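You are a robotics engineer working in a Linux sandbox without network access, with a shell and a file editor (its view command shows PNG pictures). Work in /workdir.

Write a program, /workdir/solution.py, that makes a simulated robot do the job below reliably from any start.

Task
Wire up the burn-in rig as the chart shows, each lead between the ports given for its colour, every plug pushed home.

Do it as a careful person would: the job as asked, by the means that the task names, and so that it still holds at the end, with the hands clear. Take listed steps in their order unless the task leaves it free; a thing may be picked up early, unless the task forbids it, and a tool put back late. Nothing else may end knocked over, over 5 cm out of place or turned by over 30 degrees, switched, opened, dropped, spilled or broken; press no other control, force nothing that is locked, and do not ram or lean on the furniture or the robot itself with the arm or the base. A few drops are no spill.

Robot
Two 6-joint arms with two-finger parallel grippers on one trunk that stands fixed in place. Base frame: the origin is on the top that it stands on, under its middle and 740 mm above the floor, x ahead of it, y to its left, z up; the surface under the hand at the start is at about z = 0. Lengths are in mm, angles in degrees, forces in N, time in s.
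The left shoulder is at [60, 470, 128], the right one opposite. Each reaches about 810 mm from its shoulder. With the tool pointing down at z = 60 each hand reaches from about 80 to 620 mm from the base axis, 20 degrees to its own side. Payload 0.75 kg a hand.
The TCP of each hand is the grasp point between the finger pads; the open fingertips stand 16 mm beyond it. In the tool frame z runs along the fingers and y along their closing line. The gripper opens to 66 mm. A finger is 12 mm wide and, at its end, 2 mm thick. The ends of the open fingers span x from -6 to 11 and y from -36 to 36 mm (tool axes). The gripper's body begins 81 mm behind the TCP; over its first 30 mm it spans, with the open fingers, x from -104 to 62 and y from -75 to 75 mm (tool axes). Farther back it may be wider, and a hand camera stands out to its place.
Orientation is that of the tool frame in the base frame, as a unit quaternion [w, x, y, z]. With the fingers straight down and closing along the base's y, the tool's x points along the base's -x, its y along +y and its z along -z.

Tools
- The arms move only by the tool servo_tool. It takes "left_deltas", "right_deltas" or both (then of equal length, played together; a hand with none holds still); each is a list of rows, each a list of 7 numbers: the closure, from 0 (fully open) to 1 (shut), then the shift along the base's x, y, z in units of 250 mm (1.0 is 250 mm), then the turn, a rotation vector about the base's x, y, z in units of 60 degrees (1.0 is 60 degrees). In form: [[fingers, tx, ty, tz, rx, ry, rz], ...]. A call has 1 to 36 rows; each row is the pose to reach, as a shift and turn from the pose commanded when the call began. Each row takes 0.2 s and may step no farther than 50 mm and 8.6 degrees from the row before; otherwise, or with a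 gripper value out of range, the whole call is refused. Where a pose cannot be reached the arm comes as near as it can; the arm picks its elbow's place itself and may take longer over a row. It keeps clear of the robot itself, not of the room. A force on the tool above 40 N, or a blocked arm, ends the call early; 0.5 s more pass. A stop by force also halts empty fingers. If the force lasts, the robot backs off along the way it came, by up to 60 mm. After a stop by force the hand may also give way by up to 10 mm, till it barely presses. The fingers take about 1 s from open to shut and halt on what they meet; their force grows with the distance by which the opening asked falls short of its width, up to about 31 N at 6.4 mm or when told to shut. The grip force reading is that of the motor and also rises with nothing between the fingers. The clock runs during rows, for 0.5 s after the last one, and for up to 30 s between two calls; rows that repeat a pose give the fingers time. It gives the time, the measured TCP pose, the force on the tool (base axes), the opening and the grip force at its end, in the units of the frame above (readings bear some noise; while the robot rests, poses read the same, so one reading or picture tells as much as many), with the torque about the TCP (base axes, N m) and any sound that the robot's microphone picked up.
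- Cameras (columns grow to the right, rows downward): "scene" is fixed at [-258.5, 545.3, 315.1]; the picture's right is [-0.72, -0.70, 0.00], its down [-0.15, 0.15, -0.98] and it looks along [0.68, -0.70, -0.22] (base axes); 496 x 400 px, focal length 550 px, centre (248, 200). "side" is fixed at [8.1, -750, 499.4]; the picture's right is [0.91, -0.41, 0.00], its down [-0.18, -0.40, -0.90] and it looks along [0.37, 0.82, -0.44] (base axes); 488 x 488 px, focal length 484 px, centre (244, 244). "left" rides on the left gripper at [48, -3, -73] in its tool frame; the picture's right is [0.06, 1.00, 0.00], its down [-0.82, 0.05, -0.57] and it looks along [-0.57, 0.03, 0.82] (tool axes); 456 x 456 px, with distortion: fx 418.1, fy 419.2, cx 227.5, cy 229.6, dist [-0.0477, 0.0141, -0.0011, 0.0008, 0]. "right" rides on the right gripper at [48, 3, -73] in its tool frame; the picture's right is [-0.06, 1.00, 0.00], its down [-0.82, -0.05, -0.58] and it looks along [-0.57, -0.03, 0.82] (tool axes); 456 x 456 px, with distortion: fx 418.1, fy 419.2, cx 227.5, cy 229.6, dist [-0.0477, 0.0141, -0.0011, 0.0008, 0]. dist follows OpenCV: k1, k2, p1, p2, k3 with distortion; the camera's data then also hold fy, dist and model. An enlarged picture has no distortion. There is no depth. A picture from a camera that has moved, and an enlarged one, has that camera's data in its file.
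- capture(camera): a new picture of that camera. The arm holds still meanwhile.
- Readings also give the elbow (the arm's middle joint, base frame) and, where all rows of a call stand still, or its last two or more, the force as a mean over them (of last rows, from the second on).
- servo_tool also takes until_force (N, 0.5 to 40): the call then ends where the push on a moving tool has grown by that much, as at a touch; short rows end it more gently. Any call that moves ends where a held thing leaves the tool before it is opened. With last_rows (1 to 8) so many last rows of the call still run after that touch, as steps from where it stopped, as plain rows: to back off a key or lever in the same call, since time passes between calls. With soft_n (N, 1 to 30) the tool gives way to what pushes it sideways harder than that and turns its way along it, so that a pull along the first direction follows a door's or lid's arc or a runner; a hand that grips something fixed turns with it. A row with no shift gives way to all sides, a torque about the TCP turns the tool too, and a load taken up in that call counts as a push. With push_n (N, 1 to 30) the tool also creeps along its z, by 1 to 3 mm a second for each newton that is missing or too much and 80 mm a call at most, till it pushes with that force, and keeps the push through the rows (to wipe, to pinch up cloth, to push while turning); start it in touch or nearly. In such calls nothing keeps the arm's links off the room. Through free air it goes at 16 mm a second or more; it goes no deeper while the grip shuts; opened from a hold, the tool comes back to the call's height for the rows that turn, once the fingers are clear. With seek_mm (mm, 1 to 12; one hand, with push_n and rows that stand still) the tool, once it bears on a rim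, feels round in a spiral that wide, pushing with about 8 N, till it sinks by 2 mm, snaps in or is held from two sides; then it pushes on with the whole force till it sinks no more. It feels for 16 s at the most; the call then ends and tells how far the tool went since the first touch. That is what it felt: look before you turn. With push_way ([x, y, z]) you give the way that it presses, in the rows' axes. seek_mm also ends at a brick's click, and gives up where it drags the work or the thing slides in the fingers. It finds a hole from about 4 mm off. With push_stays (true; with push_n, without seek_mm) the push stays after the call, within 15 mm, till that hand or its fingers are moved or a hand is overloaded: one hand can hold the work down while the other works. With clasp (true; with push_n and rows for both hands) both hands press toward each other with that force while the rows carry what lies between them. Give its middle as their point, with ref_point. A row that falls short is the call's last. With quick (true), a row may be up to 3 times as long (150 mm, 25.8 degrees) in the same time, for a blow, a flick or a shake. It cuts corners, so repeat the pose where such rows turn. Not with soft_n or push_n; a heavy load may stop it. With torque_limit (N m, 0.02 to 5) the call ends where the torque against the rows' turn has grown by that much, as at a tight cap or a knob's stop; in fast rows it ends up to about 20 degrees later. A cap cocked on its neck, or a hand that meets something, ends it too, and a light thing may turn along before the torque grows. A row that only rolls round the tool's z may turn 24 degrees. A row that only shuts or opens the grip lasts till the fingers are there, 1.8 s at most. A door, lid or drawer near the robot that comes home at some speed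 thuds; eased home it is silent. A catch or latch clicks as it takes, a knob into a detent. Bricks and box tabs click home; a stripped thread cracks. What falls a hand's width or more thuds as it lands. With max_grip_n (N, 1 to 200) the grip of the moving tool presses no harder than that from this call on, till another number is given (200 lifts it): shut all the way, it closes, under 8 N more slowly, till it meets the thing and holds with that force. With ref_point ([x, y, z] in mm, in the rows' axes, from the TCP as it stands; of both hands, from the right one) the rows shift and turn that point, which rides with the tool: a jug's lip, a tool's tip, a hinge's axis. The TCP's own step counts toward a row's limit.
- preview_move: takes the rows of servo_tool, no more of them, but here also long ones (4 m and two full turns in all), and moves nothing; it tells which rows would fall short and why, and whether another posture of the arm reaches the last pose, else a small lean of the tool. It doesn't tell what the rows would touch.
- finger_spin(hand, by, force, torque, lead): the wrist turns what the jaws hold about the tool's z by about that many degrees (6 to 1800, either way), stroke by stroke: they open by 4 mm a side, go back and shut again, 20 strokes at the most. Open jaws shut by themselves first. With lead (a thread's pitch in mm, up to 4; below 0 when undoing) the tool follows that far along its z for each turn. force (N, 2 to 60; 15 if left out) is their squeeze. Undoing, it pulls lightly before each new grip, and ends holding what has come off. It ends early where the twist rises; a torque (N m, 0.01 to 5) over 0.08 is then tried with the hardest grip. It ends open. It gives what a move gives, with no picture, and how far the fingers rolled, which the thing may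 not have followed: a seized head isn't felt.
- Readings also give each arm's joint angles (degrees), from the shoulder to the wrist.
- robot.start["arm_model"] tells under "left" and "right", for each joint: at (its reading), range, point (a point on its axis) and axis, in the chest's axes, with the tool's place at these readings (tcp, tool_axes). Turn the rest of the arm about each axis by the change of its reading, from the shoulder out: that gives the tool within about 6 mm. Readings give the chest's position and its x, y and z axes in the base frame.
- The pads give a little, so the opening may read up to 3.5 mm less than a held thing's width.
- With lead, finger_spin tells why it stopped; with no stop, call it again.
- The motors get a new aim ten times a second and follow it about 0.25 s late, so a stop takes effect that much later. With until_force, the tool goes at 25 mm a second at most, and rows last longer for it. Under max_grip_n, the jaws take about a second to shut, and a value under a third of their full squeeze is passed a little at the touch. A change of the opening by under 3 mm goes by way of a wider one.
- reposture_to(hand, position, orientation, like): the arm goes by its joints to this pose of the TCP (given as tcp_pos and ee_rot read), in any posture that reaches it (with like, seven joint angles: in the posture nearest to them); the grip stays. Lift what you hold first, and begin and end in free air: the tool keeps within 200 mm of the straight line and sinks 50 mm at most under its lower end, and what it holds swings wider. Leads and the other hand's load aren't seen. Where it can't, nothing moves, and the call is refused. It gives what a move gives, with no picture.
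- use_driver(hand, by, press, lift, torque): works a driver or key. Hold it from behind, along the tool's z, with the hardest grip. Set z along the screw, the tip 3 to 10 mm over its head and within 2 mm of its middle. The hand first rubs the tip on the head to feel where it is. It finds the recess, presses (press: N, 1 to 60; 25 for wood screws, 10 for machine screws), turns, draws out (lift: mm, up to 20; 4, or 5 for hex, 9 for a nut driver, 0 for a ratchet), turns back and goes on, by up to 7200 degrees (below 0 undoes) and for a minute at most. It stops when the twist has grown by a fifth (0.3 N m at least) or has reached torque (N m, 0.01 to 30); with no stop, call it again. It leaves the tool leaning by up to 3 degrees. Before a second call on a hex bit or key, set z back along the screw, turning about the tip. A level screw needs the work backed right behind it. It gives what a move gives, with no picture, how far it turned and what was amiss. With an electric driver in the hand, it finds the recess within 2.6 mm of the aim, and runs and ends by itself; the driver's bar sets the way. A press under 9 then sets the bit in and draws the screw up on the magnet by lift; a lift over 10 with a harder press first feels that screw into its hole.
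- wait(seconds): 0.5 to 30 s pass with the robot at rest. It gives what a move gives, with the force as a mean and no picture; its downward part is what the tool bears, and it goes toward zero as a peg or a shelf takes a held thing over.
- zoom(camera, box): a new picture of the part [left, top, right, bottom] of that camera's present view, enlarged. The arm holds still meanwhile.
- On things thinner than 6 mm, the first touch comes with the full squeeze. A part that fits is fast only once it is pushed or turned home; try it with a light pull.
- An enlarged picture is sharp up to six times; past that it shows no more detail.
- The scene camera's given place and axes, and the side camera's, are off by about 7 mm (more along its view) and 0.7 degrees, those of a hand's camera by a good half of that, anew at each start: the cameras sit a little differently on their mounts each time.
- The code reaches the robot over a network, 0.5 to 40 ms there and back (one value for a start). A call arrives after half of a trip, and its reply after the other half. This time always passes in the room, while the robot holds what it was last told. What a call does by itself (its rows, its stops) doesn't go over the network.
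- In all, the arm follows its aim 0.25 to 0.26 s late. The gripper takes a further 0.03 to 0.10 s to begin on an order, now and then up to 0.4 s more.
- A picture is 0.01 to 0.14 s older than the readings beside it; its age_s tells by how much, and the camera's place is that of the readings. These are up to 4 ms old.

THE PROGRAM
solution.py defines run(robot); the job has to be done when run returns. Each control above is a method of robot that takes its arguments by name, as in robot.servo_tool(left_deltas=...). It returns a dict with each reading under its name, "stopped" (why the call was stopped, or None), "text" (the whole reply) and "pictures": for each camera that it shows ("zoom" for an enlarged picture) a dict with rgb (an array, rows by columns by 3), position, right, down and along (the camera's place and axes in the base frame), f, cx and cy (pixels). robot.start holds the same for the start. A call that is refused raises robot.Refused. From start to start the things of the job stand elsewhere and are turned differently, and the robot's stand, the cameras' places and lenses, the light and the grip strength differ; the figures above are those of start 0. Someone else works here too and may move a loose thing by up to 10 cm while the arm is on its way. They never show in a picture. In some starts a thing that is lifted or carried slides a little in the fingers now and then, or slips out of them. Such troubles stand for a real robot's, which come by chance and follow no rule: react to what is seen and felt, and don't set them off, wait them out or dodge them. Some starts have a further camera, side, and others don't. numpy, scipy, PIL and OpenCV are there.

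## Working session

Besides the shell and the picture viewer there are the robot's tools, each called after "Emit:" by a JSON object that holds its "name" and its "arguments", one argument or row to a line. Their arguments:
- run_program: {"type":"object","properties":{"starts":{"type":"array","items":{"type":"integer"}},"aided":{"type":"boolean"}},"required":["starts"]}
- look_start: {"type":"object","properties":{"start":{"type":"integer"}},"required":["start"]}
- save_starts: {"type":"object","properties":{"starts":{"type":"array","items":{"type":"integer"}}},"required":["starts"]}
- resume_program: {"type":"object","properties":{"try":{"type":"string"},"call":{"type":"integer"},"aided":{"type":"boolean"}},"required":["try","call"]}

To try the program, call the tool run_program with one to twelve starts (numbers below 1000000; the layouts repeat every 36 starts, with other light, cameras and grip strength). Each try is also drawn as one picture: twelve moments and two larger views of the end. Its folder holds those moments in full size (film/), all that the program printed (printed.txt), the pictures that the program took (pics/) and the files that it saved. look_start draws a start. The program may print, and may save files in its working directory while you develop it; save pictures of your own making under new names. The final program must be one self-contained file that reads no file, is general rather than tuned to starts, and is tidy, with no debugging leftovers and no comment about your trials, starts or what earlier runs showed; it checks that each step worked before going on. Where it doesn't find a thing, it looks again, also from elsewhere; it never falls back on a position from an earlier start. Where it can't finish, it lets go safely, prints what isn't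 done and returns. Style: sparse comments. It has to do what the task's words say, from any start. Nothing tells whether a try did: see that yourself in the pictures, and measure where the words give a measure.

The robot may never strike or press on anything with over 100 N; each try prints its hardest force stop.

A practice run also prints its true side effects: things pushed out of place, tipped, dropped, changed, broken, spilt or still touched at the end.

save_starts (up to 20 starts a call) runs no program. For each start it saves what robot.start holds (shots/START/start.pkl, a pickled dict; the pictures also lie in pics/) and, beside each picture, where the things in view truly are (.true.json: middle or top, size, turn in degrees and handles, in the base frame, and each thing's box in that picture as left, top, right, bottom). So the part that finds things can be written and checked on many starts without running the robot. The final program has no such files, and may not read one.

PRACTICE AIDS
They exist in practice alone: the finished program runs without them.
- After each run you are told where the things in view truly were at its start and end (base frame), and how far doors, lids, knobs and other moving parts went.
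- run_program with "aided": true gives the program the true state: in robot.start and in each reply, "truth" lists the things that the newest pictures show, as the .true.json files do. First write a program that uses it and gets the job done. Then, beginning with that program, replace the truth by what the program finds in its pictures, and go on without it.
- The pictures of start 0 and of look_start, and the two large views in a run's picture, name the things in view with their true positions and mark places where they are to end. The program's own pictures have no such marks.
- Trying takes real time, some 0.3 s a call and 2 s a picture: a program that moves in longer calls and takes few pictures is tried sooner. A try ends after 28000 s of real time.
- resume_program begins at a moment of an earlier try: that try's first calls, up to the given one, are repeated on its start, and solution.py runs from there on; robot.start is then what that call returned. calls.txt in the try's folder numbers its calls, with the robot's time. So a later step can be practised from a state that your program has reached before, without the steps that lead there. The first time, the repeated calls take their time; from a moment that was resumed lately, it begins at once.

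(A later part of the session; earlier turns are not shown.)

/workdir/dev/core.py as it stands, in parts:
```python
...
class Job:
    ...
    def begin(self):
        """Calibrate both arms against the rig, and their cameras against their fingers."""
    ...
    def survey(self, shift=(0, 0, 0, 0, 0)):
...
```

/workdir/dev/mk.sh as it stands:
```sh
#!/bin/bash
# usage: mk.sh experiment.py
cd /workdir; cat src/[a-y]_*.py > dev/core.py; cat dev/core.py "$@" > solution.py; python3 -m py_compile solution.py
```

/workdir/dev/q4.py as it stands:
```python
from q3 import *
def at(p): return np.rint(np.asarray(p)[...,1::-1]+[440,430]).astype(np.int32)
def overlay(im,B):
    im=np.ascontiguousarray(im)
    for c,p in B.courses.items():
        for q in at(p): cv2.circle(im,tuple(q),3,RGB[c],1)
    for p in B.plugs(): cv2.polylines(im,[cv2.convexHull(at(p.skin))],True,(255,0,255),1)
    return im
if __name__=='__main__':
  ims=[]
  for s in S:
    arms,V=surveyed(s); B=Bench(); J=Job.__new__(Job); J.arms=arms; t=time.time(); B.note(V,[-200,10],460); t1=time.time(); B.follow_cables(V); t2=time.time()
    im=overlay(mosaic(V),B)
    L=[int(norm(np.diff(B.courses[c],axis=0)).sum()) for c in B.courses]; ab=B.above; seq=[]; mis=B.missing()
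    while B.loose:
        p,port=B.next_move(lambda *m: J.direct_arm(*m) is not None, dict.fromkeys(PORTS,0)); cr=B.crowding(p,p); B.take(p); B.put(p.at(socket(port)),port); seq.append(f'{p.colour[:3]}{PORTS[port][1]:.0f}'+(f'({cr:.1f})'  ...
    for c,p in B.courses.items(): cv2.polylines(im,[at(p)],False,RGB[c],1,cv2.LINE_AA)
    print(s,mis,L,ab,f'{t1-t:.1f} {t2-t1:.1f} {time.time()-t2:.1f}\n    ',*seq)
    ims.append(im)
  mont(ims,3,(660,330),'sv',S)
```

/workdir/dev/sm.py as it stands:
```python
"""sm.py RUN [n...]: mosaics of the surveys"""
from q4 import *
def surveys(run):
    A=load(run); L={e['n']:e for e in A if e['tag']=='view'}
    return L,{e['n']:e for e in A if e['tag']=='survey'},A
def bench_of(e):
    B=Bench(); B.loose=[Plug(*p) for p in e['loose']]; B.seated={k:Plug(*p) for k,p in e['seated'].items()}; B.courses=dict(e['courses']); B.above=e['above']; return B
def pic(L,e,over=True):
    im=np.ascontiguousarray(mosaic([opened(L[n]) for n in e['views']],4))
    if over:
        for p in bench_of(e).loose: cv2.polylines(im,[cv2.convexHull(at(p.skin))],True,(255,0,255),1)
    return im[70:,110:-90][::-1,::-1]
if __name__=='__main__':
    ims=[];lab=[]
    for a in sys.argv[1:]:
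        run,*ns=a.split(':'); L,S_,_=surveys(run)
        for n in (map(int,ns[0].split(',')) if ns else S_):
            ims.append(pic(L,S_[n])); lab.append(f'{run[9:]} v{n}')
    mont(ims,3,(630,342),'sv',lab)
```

View /workdir/v/sv.png

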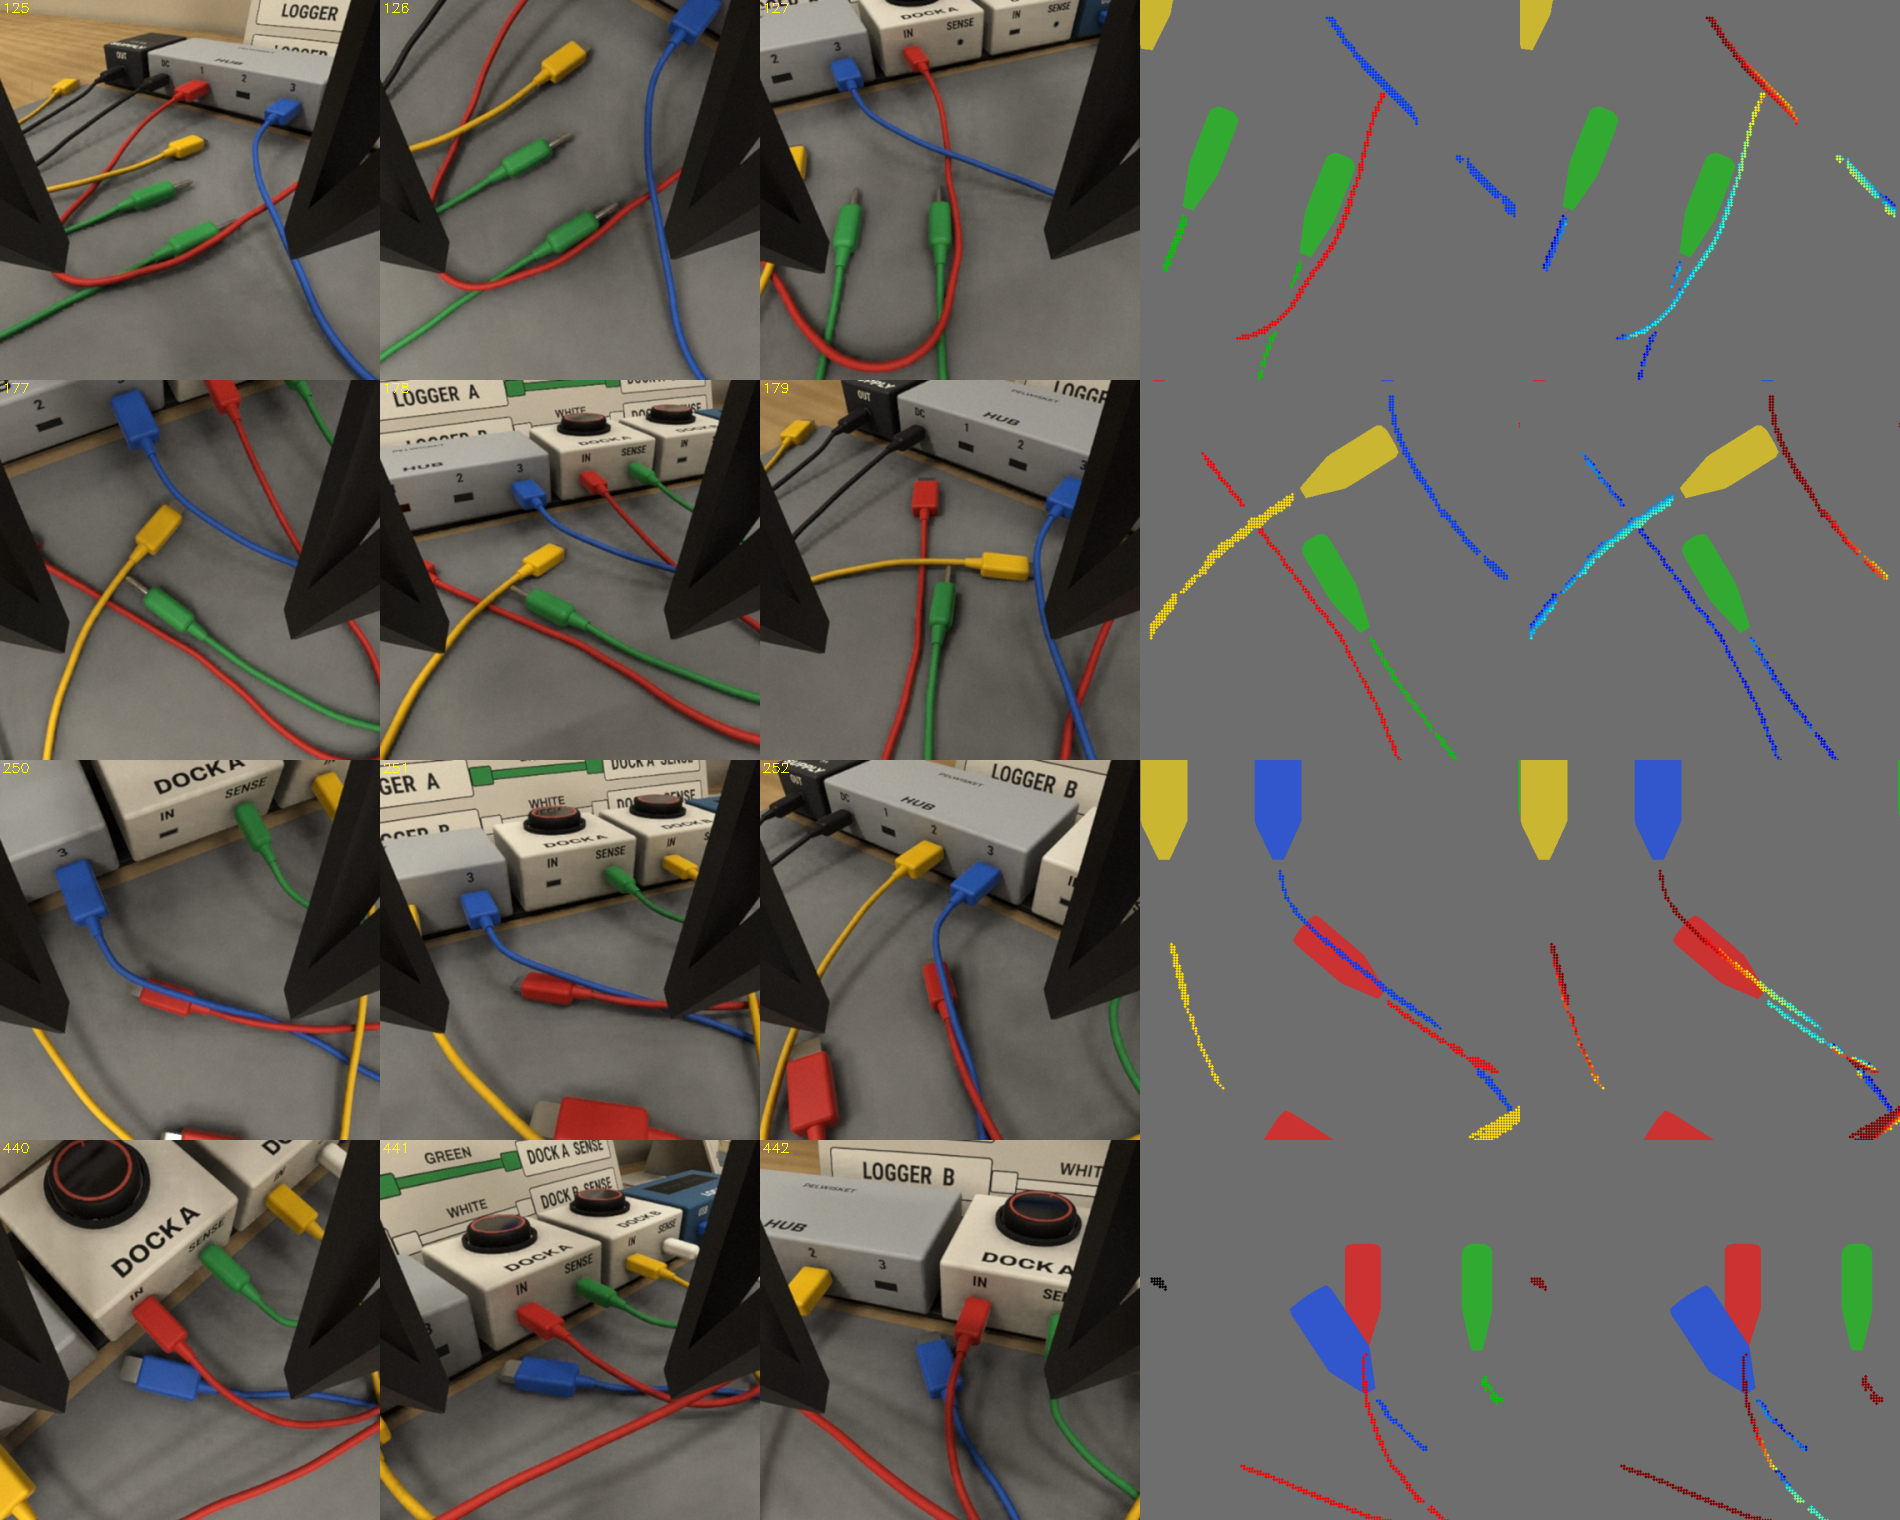

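```bash
cd /workdir/dev && python3 sm.py 013_start6:20,39,58,77,112,201 013_start12:20,67,160,179,229,276 013_start23:20,39,58; for s in 6 12 23; do grep "SEATED\|LAY\|TUG" ../runs/013_start$s/say.txt | sed 's/\[[0-9]*s //; s/crowding.*//; s/,m0.00//; s/SEATED//; s/]  */:/' | tr '\n' ' '; echo; done
```

```text
v25:HUB 3 1 v30:LOGGER USB 2 v44:DOCK B SENSE 3 v49:LOGGER B 4 v63:DOCK A SENSE 5 v68:LOGGER A 6 v84:LAY yelc(-143,80,-30)  v98:SUPPLY OUT 7 v103:HUB DC 8 v115:TUG v141:LAY reda(-75,106,30)  v153:TUG v167:DOCK A IN 9 v187:LAY reda(-75,137,0)  v192:HUB 1 10 v206:HUB 2 11 v214:DOCK B IN 12 v238:HUB 1 12 
v25:SUPPLY OUT 1 v39:HUB DC 2 v53:DOCK A SENSE 3 v58:LOGGER A 4 v71:LAY reda(-92,47,0)  v85:DOCK A IN 5 v101:LAY reda(-92,31,0)  v117:LAY reda(-92,34,0)  v133:LAY reda(-92,36,0)  v138:HUB 1 6 v165:DOCK B SENSE 7 v170:LOGGER B 8 v182:TUG v208:LAY yelc(-75,71,-30)  v220:TUG v233:LAY yelc(-75,71,-30)  v247:HUB 2 9 v255:DOCK B IN 10 v267:TUG v281:LOGGER USB 11 v289:HUB 3 12 
v25:LOGGER B 1 v30:DOCK B SENSE 2 v44:DOCK A SENSE 3 v49:LOGGER A 4 v62:LAY yelc(-92,80,-30)  v76:HUB 2 5 v90:DOCK B IN 6 v104:SUPPLY OUT 7 v118:HUB DC 8 v135:HUB 3 9 v150:LOGGER USB 10 v162:TUG v174:TUG v186:TUG v216:LAY reda(-194,49,30)  v228:TUG v243:HUB 1 11 v248:DOCK A IN 12 v262:LOGGER USB 12 v278:LOGGER A 12 
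```

View /workdir/v/sv.png

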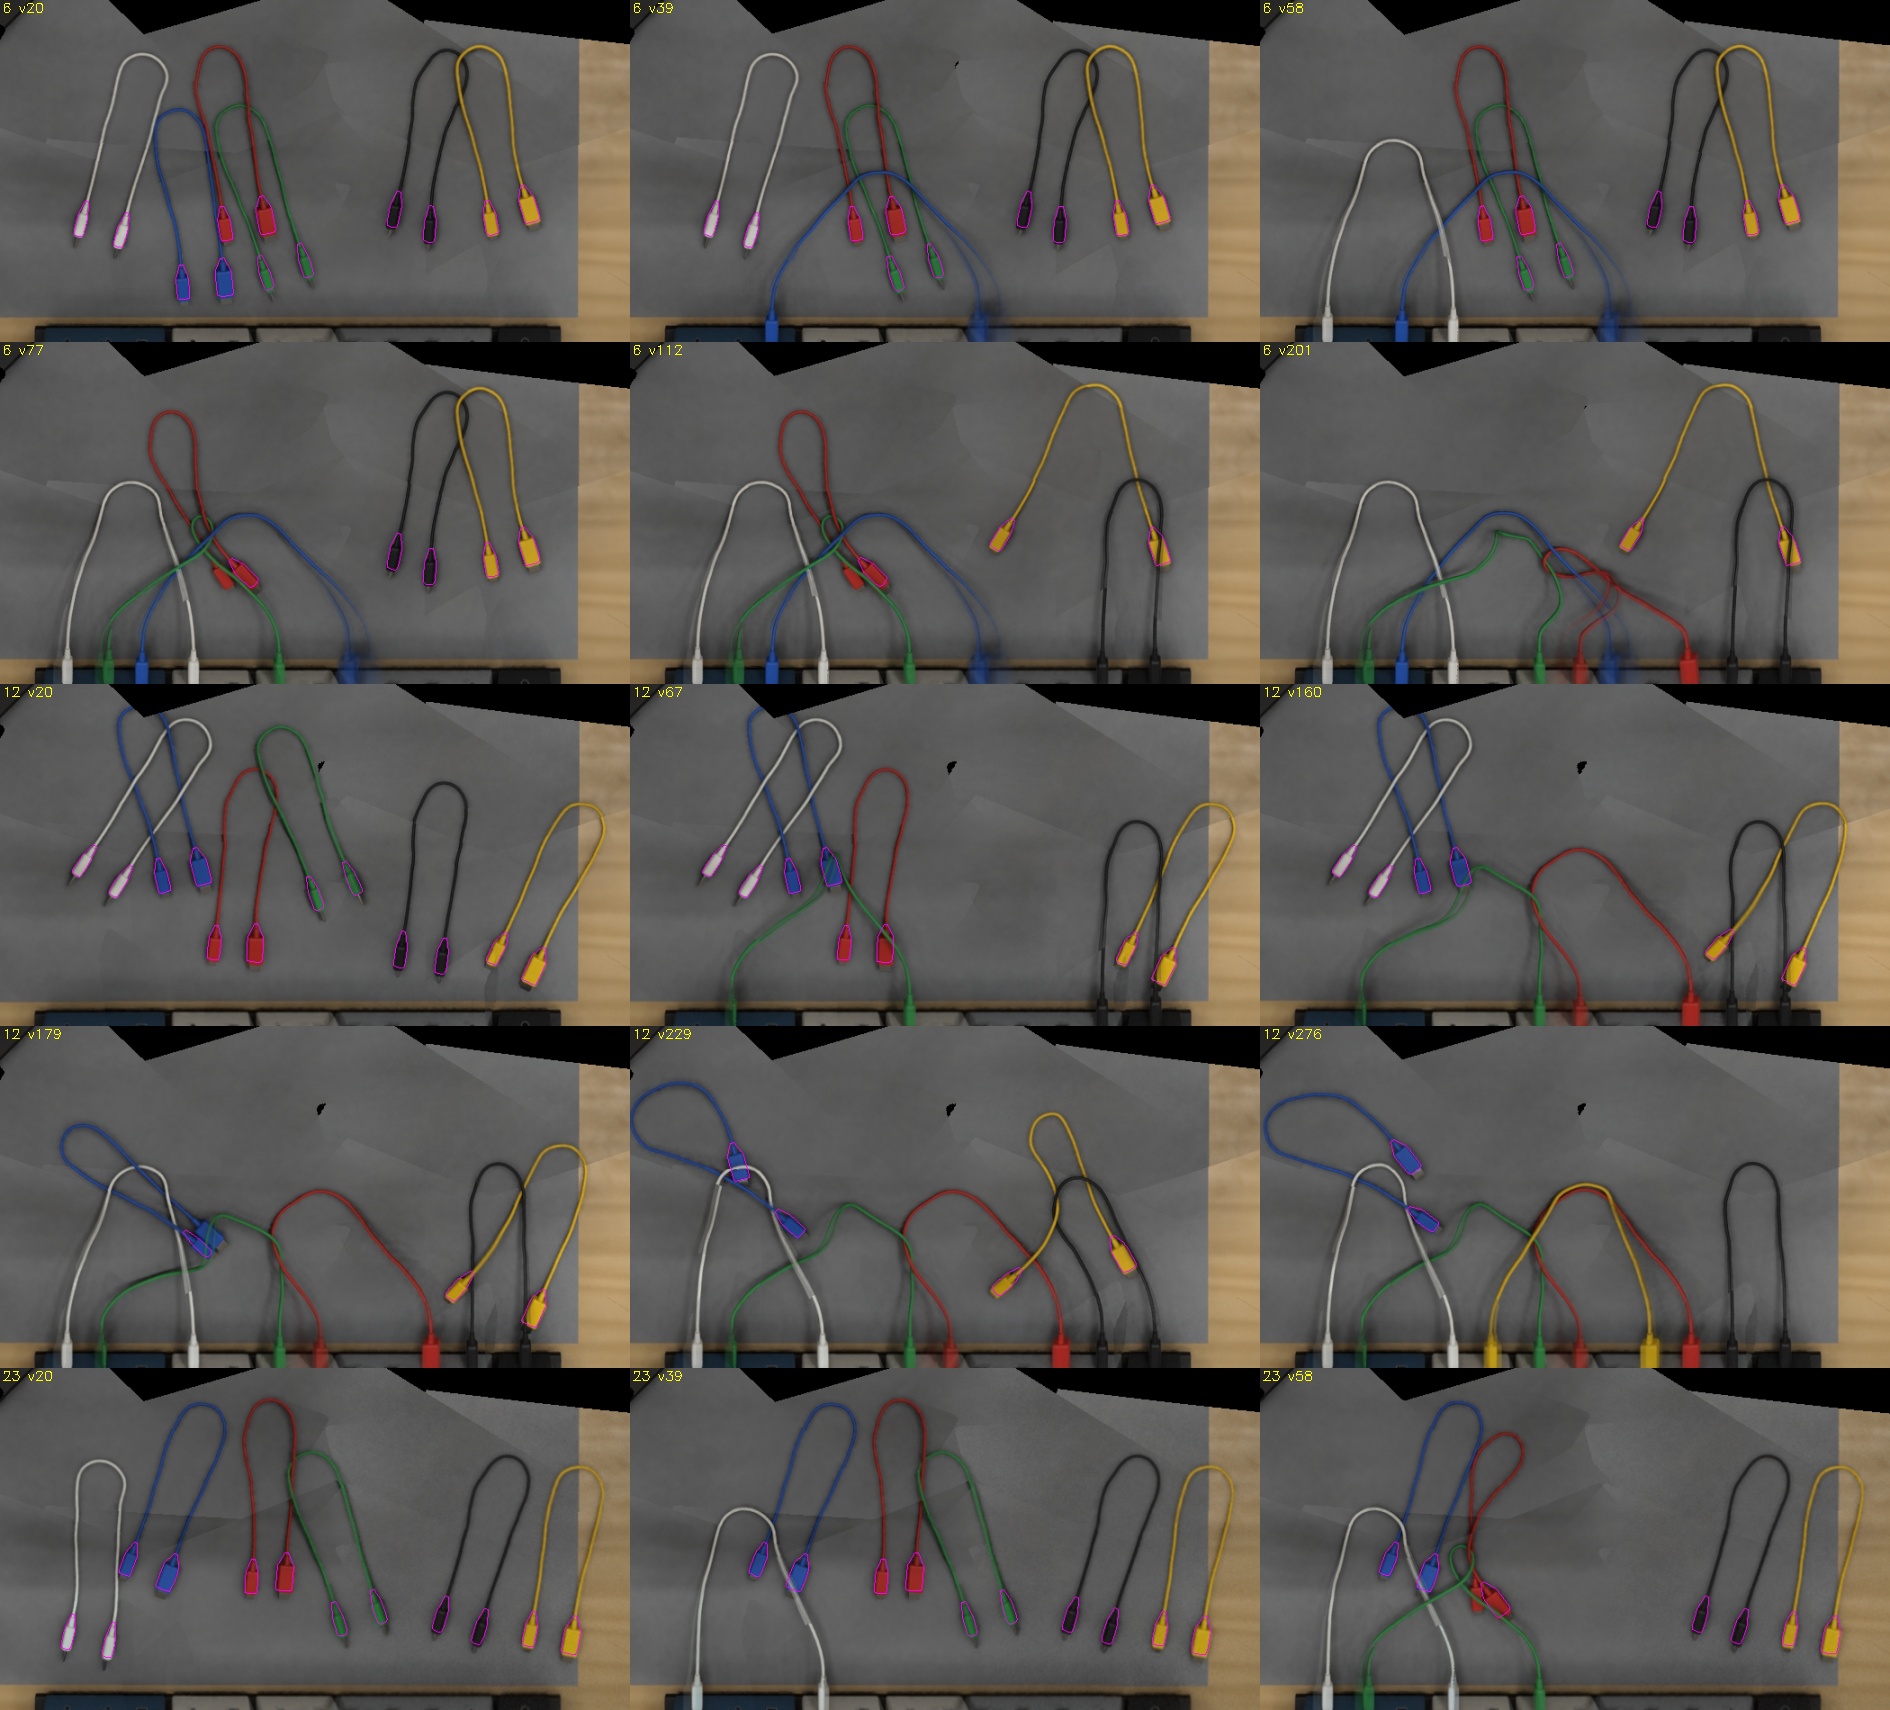

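```bash
cd /workdir && cat > dev/x6.py <<'EOF'
def _only(self):
    self.begin(); self.survey(); return True
Job.run = _only
EOF
dev/mk.sh dev/x_log.py dev/x6.py
```

```text
(no output)
```

Emit:
{"name": "run_program", "arguments": {
  "starts": [1,7,8,11,16,17,19,25,26],
  "aided": true
}}

```text
start 1: the program ran to its end; ended at 73 s after 42 calls; force stops 0; side effects: none; picture: runs/014_start1/film.png
truly, at the start (base frame, mm): black lead middle [249.0, 37.0, 2.0]; black plug middle [361.0, 80.0, 6.0], turned -80.0 degrees; black plug middle [370.0, 35.0, 6.0], turned -80.0 degrees; red lead middle [227.0, -164.0, 2.0]; red plug middle [324.0, -108.0, 5.0], turned -57.0 degrees; red plug middle [350.0, -146.0, 5.0], turned -57.0 degrees; yellow lead middle [181.0, 158.0, 2.0]; yellow plug middle [299.0, 172.0, 5.0], turned -94.0 degrees; yellow plug middle [296.0, 126.0, 5.0], turned -94.0 degrees; blue lead middle [199.0, -233.0, 2.0]; blue plug middle [319.0, -229.0, 5.0], turned -99.0 degrees; blue plug middle [313.0, -274.0, 5.0], turned -99.0 degrees; green lead middle [226.0, -38.0, 2.0]; green plug middle [342.0, 1.0, 5.0], turned -82.0 degrees; green plug middle [348.0, -44.0, 5.0], turned -82.0 degrees; white lead middle [123.0, -248.0, 3.0]
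truly, at the end (base frame, mm): black lead middle [249.0, 37.0, 2.0]; black plug middle [361.0, 80.0, 6.0], turned -80.0 degrees; black plug middle [370.0, 35.0, 6.0], turned -80.0 degrees; red lead middle [227.0, -164.0, 2.0]; red plug middle [324.0, -108.0, 5.0], turned -57.0 degrees; red plug middle [350.0, -146.0, 5.0], turned -57.0 degrees; yellow lead middle [181.0, 158.0, 2.0]; yellow plug middle [299.0, 172.0, 5.0], turned -94.0 degrees; yellow plug middle [296.0, 126.0, 5.0], turned -94.0 degrees; blue lead middle [199.0, -233.0, 2.0]; blue plug middle [319.0, -229.0, 5.0], turned -99.0 degrees; blue plug middle [313.0, -274.0, 5.0], turned -99.0 degrees; green lead middle [226.0, -38.0, 2.0]; green plug middle [342.0, 1.0, 5.0], turned -82.0 degrees; green plug middle [348.0, -44.0, 5.0], turned -82.0 degrees; white lead middle [123.0, -248.0, 3.0]

start 7: the program ran to its end; ended at 74 s after 42 calls; force stops 0; side effects: none; picture: runs/014_start7/film.png
truly, at the start (base frame, mm): black lead middle [288.0, 64.0, 3.0]; black plug middle [406.0, 88.0, 6.0], turned -89.0 degrees; black plug middle [407.0, 42.0, 6.0], turned -89.0 degrees; red lead middle [228.0, -221.0, 2.0]; red plug middle [346.0, -192.0, 5.0], turned -87.0 degrees; red plug middle [348.0, -238.0, 5.0], turned -87.0 degrees; yellow lead middle [218.0, 39.0, 2.0]; yellow plug middle [331.0, 76.0, 5.0], turned -83.0 degrees; yellow plug middle [337.0, 30.0, 5.0], turned -83.0 degrees; blue lead middle [314.0, -315.0, 2.0]; blue plug middle [432.0, -292.0, 5.0], turned -90.0 degrees; blue plug middle [433.0, -338.0, 5.0], turned -90.0 degrees; green lead middle [291.0, -93.0, 2.0]; green plug middle [409.0, -62.0, 5.0], turned -86.0 degrees; green plug middle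 [412.0, -108.0, 5.0], turned -86.0 degrees; white lead middle [309.0, -433.0, 2.0]
truly, at the end (base frame, mm): black lead middle [288.0, 64.0, 3.0]; black plug middle [406.0, 88.0, 6.0], turned -89.0 degrees; black plug middle [407.0, 42.0, 6.0], turned -89.0 degrees; red lead middle [228.0, -221.0, 2.0]; red plug middle [346.0, -192.0, 5.0], turned -87.0 degrees; red plug middle [348.0, -238.0, 5.0], turned -87.0 degrees; yellow lead middle [218.0, 39.0, 2.0]; yellow plug middle [331.0, 76.0, 5.0], turned -83.0 degrees; yellow plug middle [337.0, 30.0, 5.0], turned -83.0 degrees; blue lead middle [314.0, -315.0, 2.0]; blue plug middle [432.0, -292.0, 5.0], turned -90.0 degrees; blue plug middle [433.0, -338.0, 5.0], turned -90.0 degrees; green lead middle [291.0, -93.0, 2.0]; green plug middle [409.0, -62.0, 5.0], turned -86.0 degrees; green plug middle [412.0, -108.0, 5.0], turned -86.0 degrees; white lead middle [309.0, -433.0, 2.0]

start 8: the program ran to its end; ended at 75 s after 42 calls; force stops 0; side effects: none; picture: runs/014_start8/film.png
truly, at the start (base frame, mm): black lead middle [304.0, 40.0, 2.0]; black plug middle [420.0, 72.0, 6.0], turned -84.0 degrees; black plug middle [423.0, 27.0, 6.0], turned -86.0 degrees; red lead middle [238.0, -130.0, 3.0]; red plug middle [354.0, -102.0, 5.0], turned -85.0 degrees; red plug middle [359.0, -148.0, 5.0], turned -87.0 degrees; yellow lead middle [266.0, 87.0, 3.0]; yellow plug middle [351.0, 155.0, 5.0], turned -64.0 degrees; yellow plug middle [382.0, 135.0, 5.0], turned -64.0 degrees; blue lead middle [177.0, -165.0, 3.0]; blue plug middle [293.0, -191.0, 5.0], turned -116.0 degrees; blue plug middle [278.0, -236.0, 5.0], turned -117.0 degrees; green lead middle [291.0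, -91.0, 7.0]; green plug middle [405.0, -56.0, 5.0], turned -81.0 degrees; green plug middle [412.0, -102.0, 5.0], turned -81.0 degrees; white lead middle [228.0, -251.0, 2.0]
truly, at the end (base frame, mm): black lead middle [304.0, 40.0, 2.0]; black plug middle [420.0, 72.0, 6.0], turned -84.0 degrees; black plug middle [423.0, 27.0, 6.0], turned -86.0 degrees; red lead middle [238.0, -130.0, 3.0]; red plug middle [354.0, -102.0, 5.0], turned -85.0 degrees; red plug middle [359.0, -148.0, 5.0], turned -87.0 degrees; yellow lead middle [266.0, 87.0, 3.0]; yellow plug middle [351.0, 155.0, 5.0], turned -64.0 degrees; yellow plug middle [382.0, 135.0, 5.0], turned -64.0 degrees; blue lead middle [177.0, -165.0, 3.0]; blue plug middle [293.0, -191.0, 5.0], turned -116.0 degrees; blue plug middle [278.0, -236.0, 5.0], turned -117.0 degrees; green lead middle [291.0, -91.0, 7.0]; green plug middle [405.0, -56.0, 5.0], turned -81.0 degrees; green plug middle [412.0, -102.0, 5.0], turned -81.0 degrees; white lead middle [228.0, -251.0, 2.0]

start 11: the program ran to its end; ended at 103 s after 62 calls; force stops 0; side effects: none; picture: runs/014_start11/film.png
truly, at the start (base frame, mm): black lead middle [313.0, 45.0, 2.0]; black plug middle [429.0, 78.0, 6.0], turned -85.0 degrees; black plug middle [433.0, 32.0, 6.0], turned -85.0 degrees; red lead middle [237.0, -101.0, 3.0]; red plug middle [346.0, -144.0, 5.0], turned -119.0 degrees; red plug middle [334.0, -175.0, 5.0], turned -120.0 degrees; yellow lead middle [257.0, 239.0, 2.0]; yellow plug middle [373.0, 217.0, 5.0], turned -112.0 degrees; yellow plug middle [356.0, 174.0, 5.0], turned -112.0 degrees; blue lead middle [282.0, -221.0, 2.0]; blue plug middle [395.0, -180.0, 5.0], turned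 -81.0 degrees; blue plug middle [403.0, -225.0, 5.0], turned -81.0 degrees; green lead middle [312.0, -68.0, 2.0]; green plug middle [418.0, -9.0, 5.0], turned -72.0 degrees; green plug middle [433.0, -53.0, 5.0], turned -73.0 degrees; white lead middle [301.0, -337.0, 2.0]
truly, at the end (base frame, mm): black lead middle [313.0, 45.0, 2.0]; black plug middle [429.0, 78.0, 6.0], turned -85.0 degrees; black plug middle [433.0, 32.0, 6.0], turned -85.0 degrees; red lead middle [237.0, -101.0, 3.0]; red plug middle [346.0, -144.0, 5.0], turned -119.0 degrees; red plug middle [334.0, -175.0, 5.0], turned -120.0 degrees; yellow lead middle [257.0, 239.0, 2.0]; yellow plug middle [373.0, 217.0, 5.0], turned -112.0 degrees; yellow plug middle [356.0, 174.0, 5.0], turned -112.0 degrees; blue lead middle [282.0, -221.0, 2.0]; blue plug middle [395.0, -180.0, 5.0], turned -81.0 degrees; blue plug middle [403.0, -225.0, 5.0], turned -81.0 degrees; green lead middle [312.0, -68.0, 2.0]; green plug middle [418.0, -9.0, 5.0], turned -72.0 degrees; green plug middle [433.0, -53.0, 5.0], turned -73.0 degrees; white lead middle [301.0, -337.0, 2.0]

start 16: the program ran to its end; ended at 73 s after 42 calls; force stops 0; side effects: none; picture: runs/014_start16/film.png
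truly, at the start (base frame, mm): black lead middle [360.0, 115.0, 2.0]; black plug middle [429.0, 207.0, 6.0], turned -88.0 degrees; black plug middle [431.0, 161.0, 6.0], turned -88.0 degrees; red lead middle [229.0, -165.0, 2.0]; red plug middle [344.0, -128.0, 5.0], turned -83.0 degrees; red plug middle [351.0, -174.0, 5.0], turned -83.0 degrees; yellow lead middle [232.0, 173.0, 2.0]; yellow plug middle [351.0, 168.0, 5.0], turned -104.0 degrees; yellow plug middle [341.0, 123.0, 5.0], turned -104.0 degrees; blue lead middle [239.0, -263.0, 2.0]; blue plug middle [355.0, -230.0, 5.0], turned -85.0 degrees; blue plug middle [359.0, -276.0, 5.0], turned -85.0 degrees; green lead middle [329.0, 27.0, 3.0]; green plug middle [418.0, 84.0, 5.0], turned -122.0 degrees; green plug middle [394.0, 45.0, 5.0], turned -122.0 degrees; white lead middle [291.0, -301.0, 3.0]
truly, at the end (base frame, mm): black lead middle [360.0, 115.0, 2.0]; black plug middle [429.0, 207.0, 6.0], turned -88.0 degrees; black plug middle [431.0, 161.0, 6.0], turned -88.0 degrees; red lead middle [229.0, -165.0, 2.0]; red plug middle [344.0, -128.0, 5.0], turned -83.0 degrees; red plug middle [351.0, -174.0, 5.0], turned -83.0 degrees; yellow lead middle [232.0, 173.0, 2.0]; yellow plug middle [351.0, 168.0, 5.0], turned -104.0 degrees; yellow plug middle [341.0, 123.0, 5.0], turned -104.0 degrees; blue lead middle [239.0, -263.0, 2.0]; blue plug middle [355.0, -230.0, 5.0], turned -85.0 degrees; blue plug middle [359.0, -276.0, 5.0], turned -85.0 degrees; green lead middle [329.0, 27.0, 3.0]; green plug middle [418.0, 84.0, 5.0], turned -122.0 degrees; green plug middle [394.0, 45.0, 5.0], turned -122.0 degrees; white lead middle [291.0, -301.0, 3.0]

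start 17: the program ran to its end; ended at 73 s after 42 calls; force stops 0; side effects: none; picture: runs/014_start17/film.png
truly, at the start (base frame, mm): black lead middle [294.0, 119.0, 2.0]; black plug middle [411.0, 147.0, 6.0], turned -87.0 degrees; black plug middle [413.0, 101.0, 6.0], turned -87.0 degrees; red lead middle [269.0, -78.0, 2.0]; red plug middle [389.0, -93.0, 5.0], turned -108.0 degrees; red plug middle [375.0, -137.0, 5.0], turned -108.0 degrees; yellow lead middle [309.0, 216.0, 2.0]; yellow plug middle [426.0, 236.0, 5.0], turned -91.0 degrees; yellow plug middle [426.0, 190.0, 5.0], turned -91.0 degrees; blue lead middle [268.0, -186.0, 2.0]; blue plug middle [385.0, -217.0, 5.0], turned -116.0 degrees; blue plug middle [365.0, -259.0, 5.0], turned -116.0 degrees; green lead middle [268.0, 10.0, 2.0]; green plug middle [388.0, -9.0, 5.0], turned -109.0 degrees; green plug middle [373.0, -52.0, 5.0], turned -109.0 degrees; white lead middle [289.0, -396.0, 2.0]
truly, at the end (base frame, mm): black lead middle [294.0, 119.0, 2.0]; black plug middle [411.0, 147.0, 6.0], turned -87.0 degrees; black plug middle [413.0, 101.0, 6.0], turned -87.0 degrees; red lead middle [269.0, -78.0, 2.0]; red plug middle [389.0, -93.0, 5.0], turned -108.0 degrees; red plug middle [375.0, -137.0, 5.0], turned -108.0 degrees; yellow lead middle [309.0, 216.0, 2.0]; yellow plug middle [426.0, 236.0, 5.0], turned -91.0 degrees; yellow plug middle [426.0, 190.0, 5.0], turned -91.0 degrees; blue lead middle [268.0, -186.0, 2.0]; blue plug middle [385.0, -217.0, 5.0], turned -116.0 degrees; blue plug middle [365.0, -259.0, 5.0], turned -116.0 degrees; green lead middle [268.0, 10.0, 2.0]; green plug middle [388.0, -9.0, 5.0], turned -109.0 degrees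; green plug middle [373.0, -52.0, 5.0], turned -109.0 degrees; white lead middle [289.0, -396.0, 2.0]

start 19: the program ran to its end; ended at 75 s after 42 calls; force stops 0; side effects: none; picture: runs/014_start19/film.png
truly, at the start (base frame, mm): black lead middle [291.0, 211.0, 2.0]; black plug middle [409.0, 241.0, 6.0], turned -88.0 degrees; black plug middle [407.0, 195.0, 6.0], turned -84.0 degrees; red lead middle [257.0, -40.0, 2.0]; red plug middle [376.0, -62.0, 5.0], turned -110.0 degrees; red plug middle [360.0, -103.0, 5.0], turned -119.0 degrees; yellow lead middle [236.0, 215.0, 3.0]; yellow plug middle [348.0, 254.0, 5.0], turned -84.0 degrees; yellow plug middle [354.0, 209.0, 5.0], turned -85.0 degrees; blue lead middle [297.0, -61.0, 4.0]; blue plug middle [421.0, -116.0, 5.0], turned -117.0 degrees; blue plug middle [362.0, -145.0, 5.0], turned -118.0 degrees; green lead middle [289.0, 128.0, 2.0]; green plug middle [411.0, 127.0, 5.0], turned -101.0 degrees; green plug middle [402.0, 82.0, 5.0], turned -101.0 degrees; white lead middle [278.0, -213.0, 2.0]
truly, at the end (base frame, mm): black lead middle [291.0, 211.0, 2.0]; black plug middle [409.0, 241.0, 6.0], turned -88.0 degrees; black plug middle [407.0, 195.0, 6.0], turned -84.0 degrees; red lead middle [257.0, -40.0, 2.0]; red plug middle [376.0, -62.0, 5.0], turned -110.0 degrees; red plug middle [360.0, -103.0, 5.0], turned -119.0 degrees; yellow lead middle [236.0, 215.0, 3.0]; yellow plug middle [348.0, 254.0, 5.0], turned -84.0 degrees; yellow plug middle [354.0, 209.0, 5.0], turned -85.0 degrees; blue lead middle [297.0, -61.0, 4.0]; blue plug middle [421.0, -116.0, 5.0], turned -117.0 degrees; blue plug middle [362.0, -145.0, 5.0], turned -118.0 degrees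; green lead middle [289.0, 128.0, 2.0]; green plug middle [411.0, 127.0, 5.0], turned -101.0 degrees; green plug middle [402.0, 82.0, 5.0], turned -101.0 degrees; white lead middle [278.0, -213.0, 2.0]

start 25: the program ran to its end; ended at 73 s after 42 calls; force stops 0; side effects: none; picture: runs/014_start25/film.png
truly, at the start (base frame, mm): black lead middle [253.0, -6.0, 4.0]; black plug middle [356.0, 67.0, 6.0], turned -69.0 degrees; black plug middle [363.0, 17.0, 6.0], turned -59.0 degrees; red lead middle [292.0, -158.0, 3.0]; red plug middle [406.0, -114.0, 5.0], turned -81.0 degrees; red plug middle [413.0, -159.0, 5.0], turned -84.0 degrees; yellow lead middle [262.0, 166.0, 2.0]; yellow plug middle [380.0, 170.0, 5.0], turned -99.0 degrees; yellow plug middle [374.0, 124.0, 5.0], turned -99.0 degrees; blue lead middle [280.0, -180.0, 4.0]; blue plug middle [395.0, -219.0, 5.0], turned -119.0 degrees; blue plug middle [372.0, -257.0, 5.0], turned -112.0 degrees; green lead middle [277.0, -31.0, 2.0]; green plug middle [399.0, -30.0, 5.0], turned -97.0 degrees; green plug middle [390.0, -75.0, 5.0], turned -105.0 degrees; white lead middle [284.0, -393.0, 2.0]
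truly, at the end (base frame, mm): black lead middle [253.0, -6.0, 4.0]; black plug middle [356.0, 67.0, 6.0], turned -69.0 degrees; black plug middle [363.0, 17.0, 6.0], turned -59.0 degrees; red lead middle [292.0, -158.0, 3.0]; red plug middle [406.0, -114.0, 5.0], turned -81.0 degrees; red plug middle [413.0, -159.0, 5.0], turned -84.0 degrees; yellow lead middle [262.0, 166.0, 2.0]; yellow plug middle [380.0, 170.0, 5.0], turned -99.0 degrees; yellow plug middle [374.0, 124.0, 5.0], turned -99.0 degrees; blue lead middle [280.0, -180.0, 4.0]; blue plug middle [395.0, -219.0, 5.0], turned -119.0 degrees; blue plug middle [372.0, -257.0, 5.0], turned -112.0 degrees; green lead middle [277.0, -31.0, 2.0]; green plug middle [399.0, -30.0, 5.0], turned -97.0 degrees; green plug middle [390.0, -75.0, 5.0], turned -105.0 degrees; white lead middle [284.0, -393.0, 2.0]

start 26: the program ran to its end; ended at 72 s after 42 calls; force stops 0; side effects: none; picture: runs/014_start26/film.png
truly, at the start (base frame, mm): black lead middle [238.0, 50.0, 3.0]; black plug middle [357.0, 77.0, 6.0], turned -84.0 degrees; black plug middle [353.0, 49.0, 6.0], turned -81.0 degrees; red lead middle [273.0, -122.0, 2.0]; red plug middle [389.0, -88.0, 5.0], turned -85.0 degrees; red plug middle [394.0, -134.0, 5.0], turned -85.0 degrees; yellow lead middle [298.0, 140.0, 2.0]; yellow plug middle [410.0, 178.0, 5.0], turned -82.0 degrees; yellow plug middle [417.0, 132.0, 5.0], turned -82.0 degrees; blue lead middle [266.0, -268.0, 2.0]; blue plug middle [380.0, -231.0, 5.0], turned -83.0 degrees; blue plug middle [387.0, -276.0, 5.0], turned -83.0 degrees; green lead middle [299.0, 0.0, 2.0]; green plug middle [421.0, -7.0, 5.0], turned -102.0 degrees; green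 plug middle [409.0, -51.0, 5.0], turned -104.0 degrees; white lead middle [267.0, -368.0, 2.0]
truly, at the end (base frame, mm): black lead middle [238.0, 50.0, 3.0]; black plug middle [357.0, 77.0, 6.0], turned -84.0 degrees; black plug middle [353.0, 49.0, 6.0], turned -81.0 degrees; red lead middle [273.0, -122.0, 2.0]; red plug middle [389.0, -88.0, 5.0], turned -85.0 degrees; red plug middle [394.0, -134.0, 5.0], turned -85.0 degrees; yellow lead middle [298.0, 140.0, 2.0]; yellow plug middle [410.0, 178.0, 5.0], turned -82.0 degrees; yellow plug middle [417.0, 132.0, 5.0], turned -82.0 degrees; blue lead middle [266.0, -268.0, 2.0]; blue plug middle [380.0, -231.0, 5.0], turned -83.0 degrees; blue plug middle [387.0, -276.0, 5.0], turned -83.0 degrees; green lead middle [299.0, 0.0, 2.0]; green plug middle [421.0, -7.0, 5.0], turned -102.0 degrees; green plug middle [409.0, -51.0, 5.0], turned -104.0 degrees; white lead middle [267.0, -368.0, 2.0]
```

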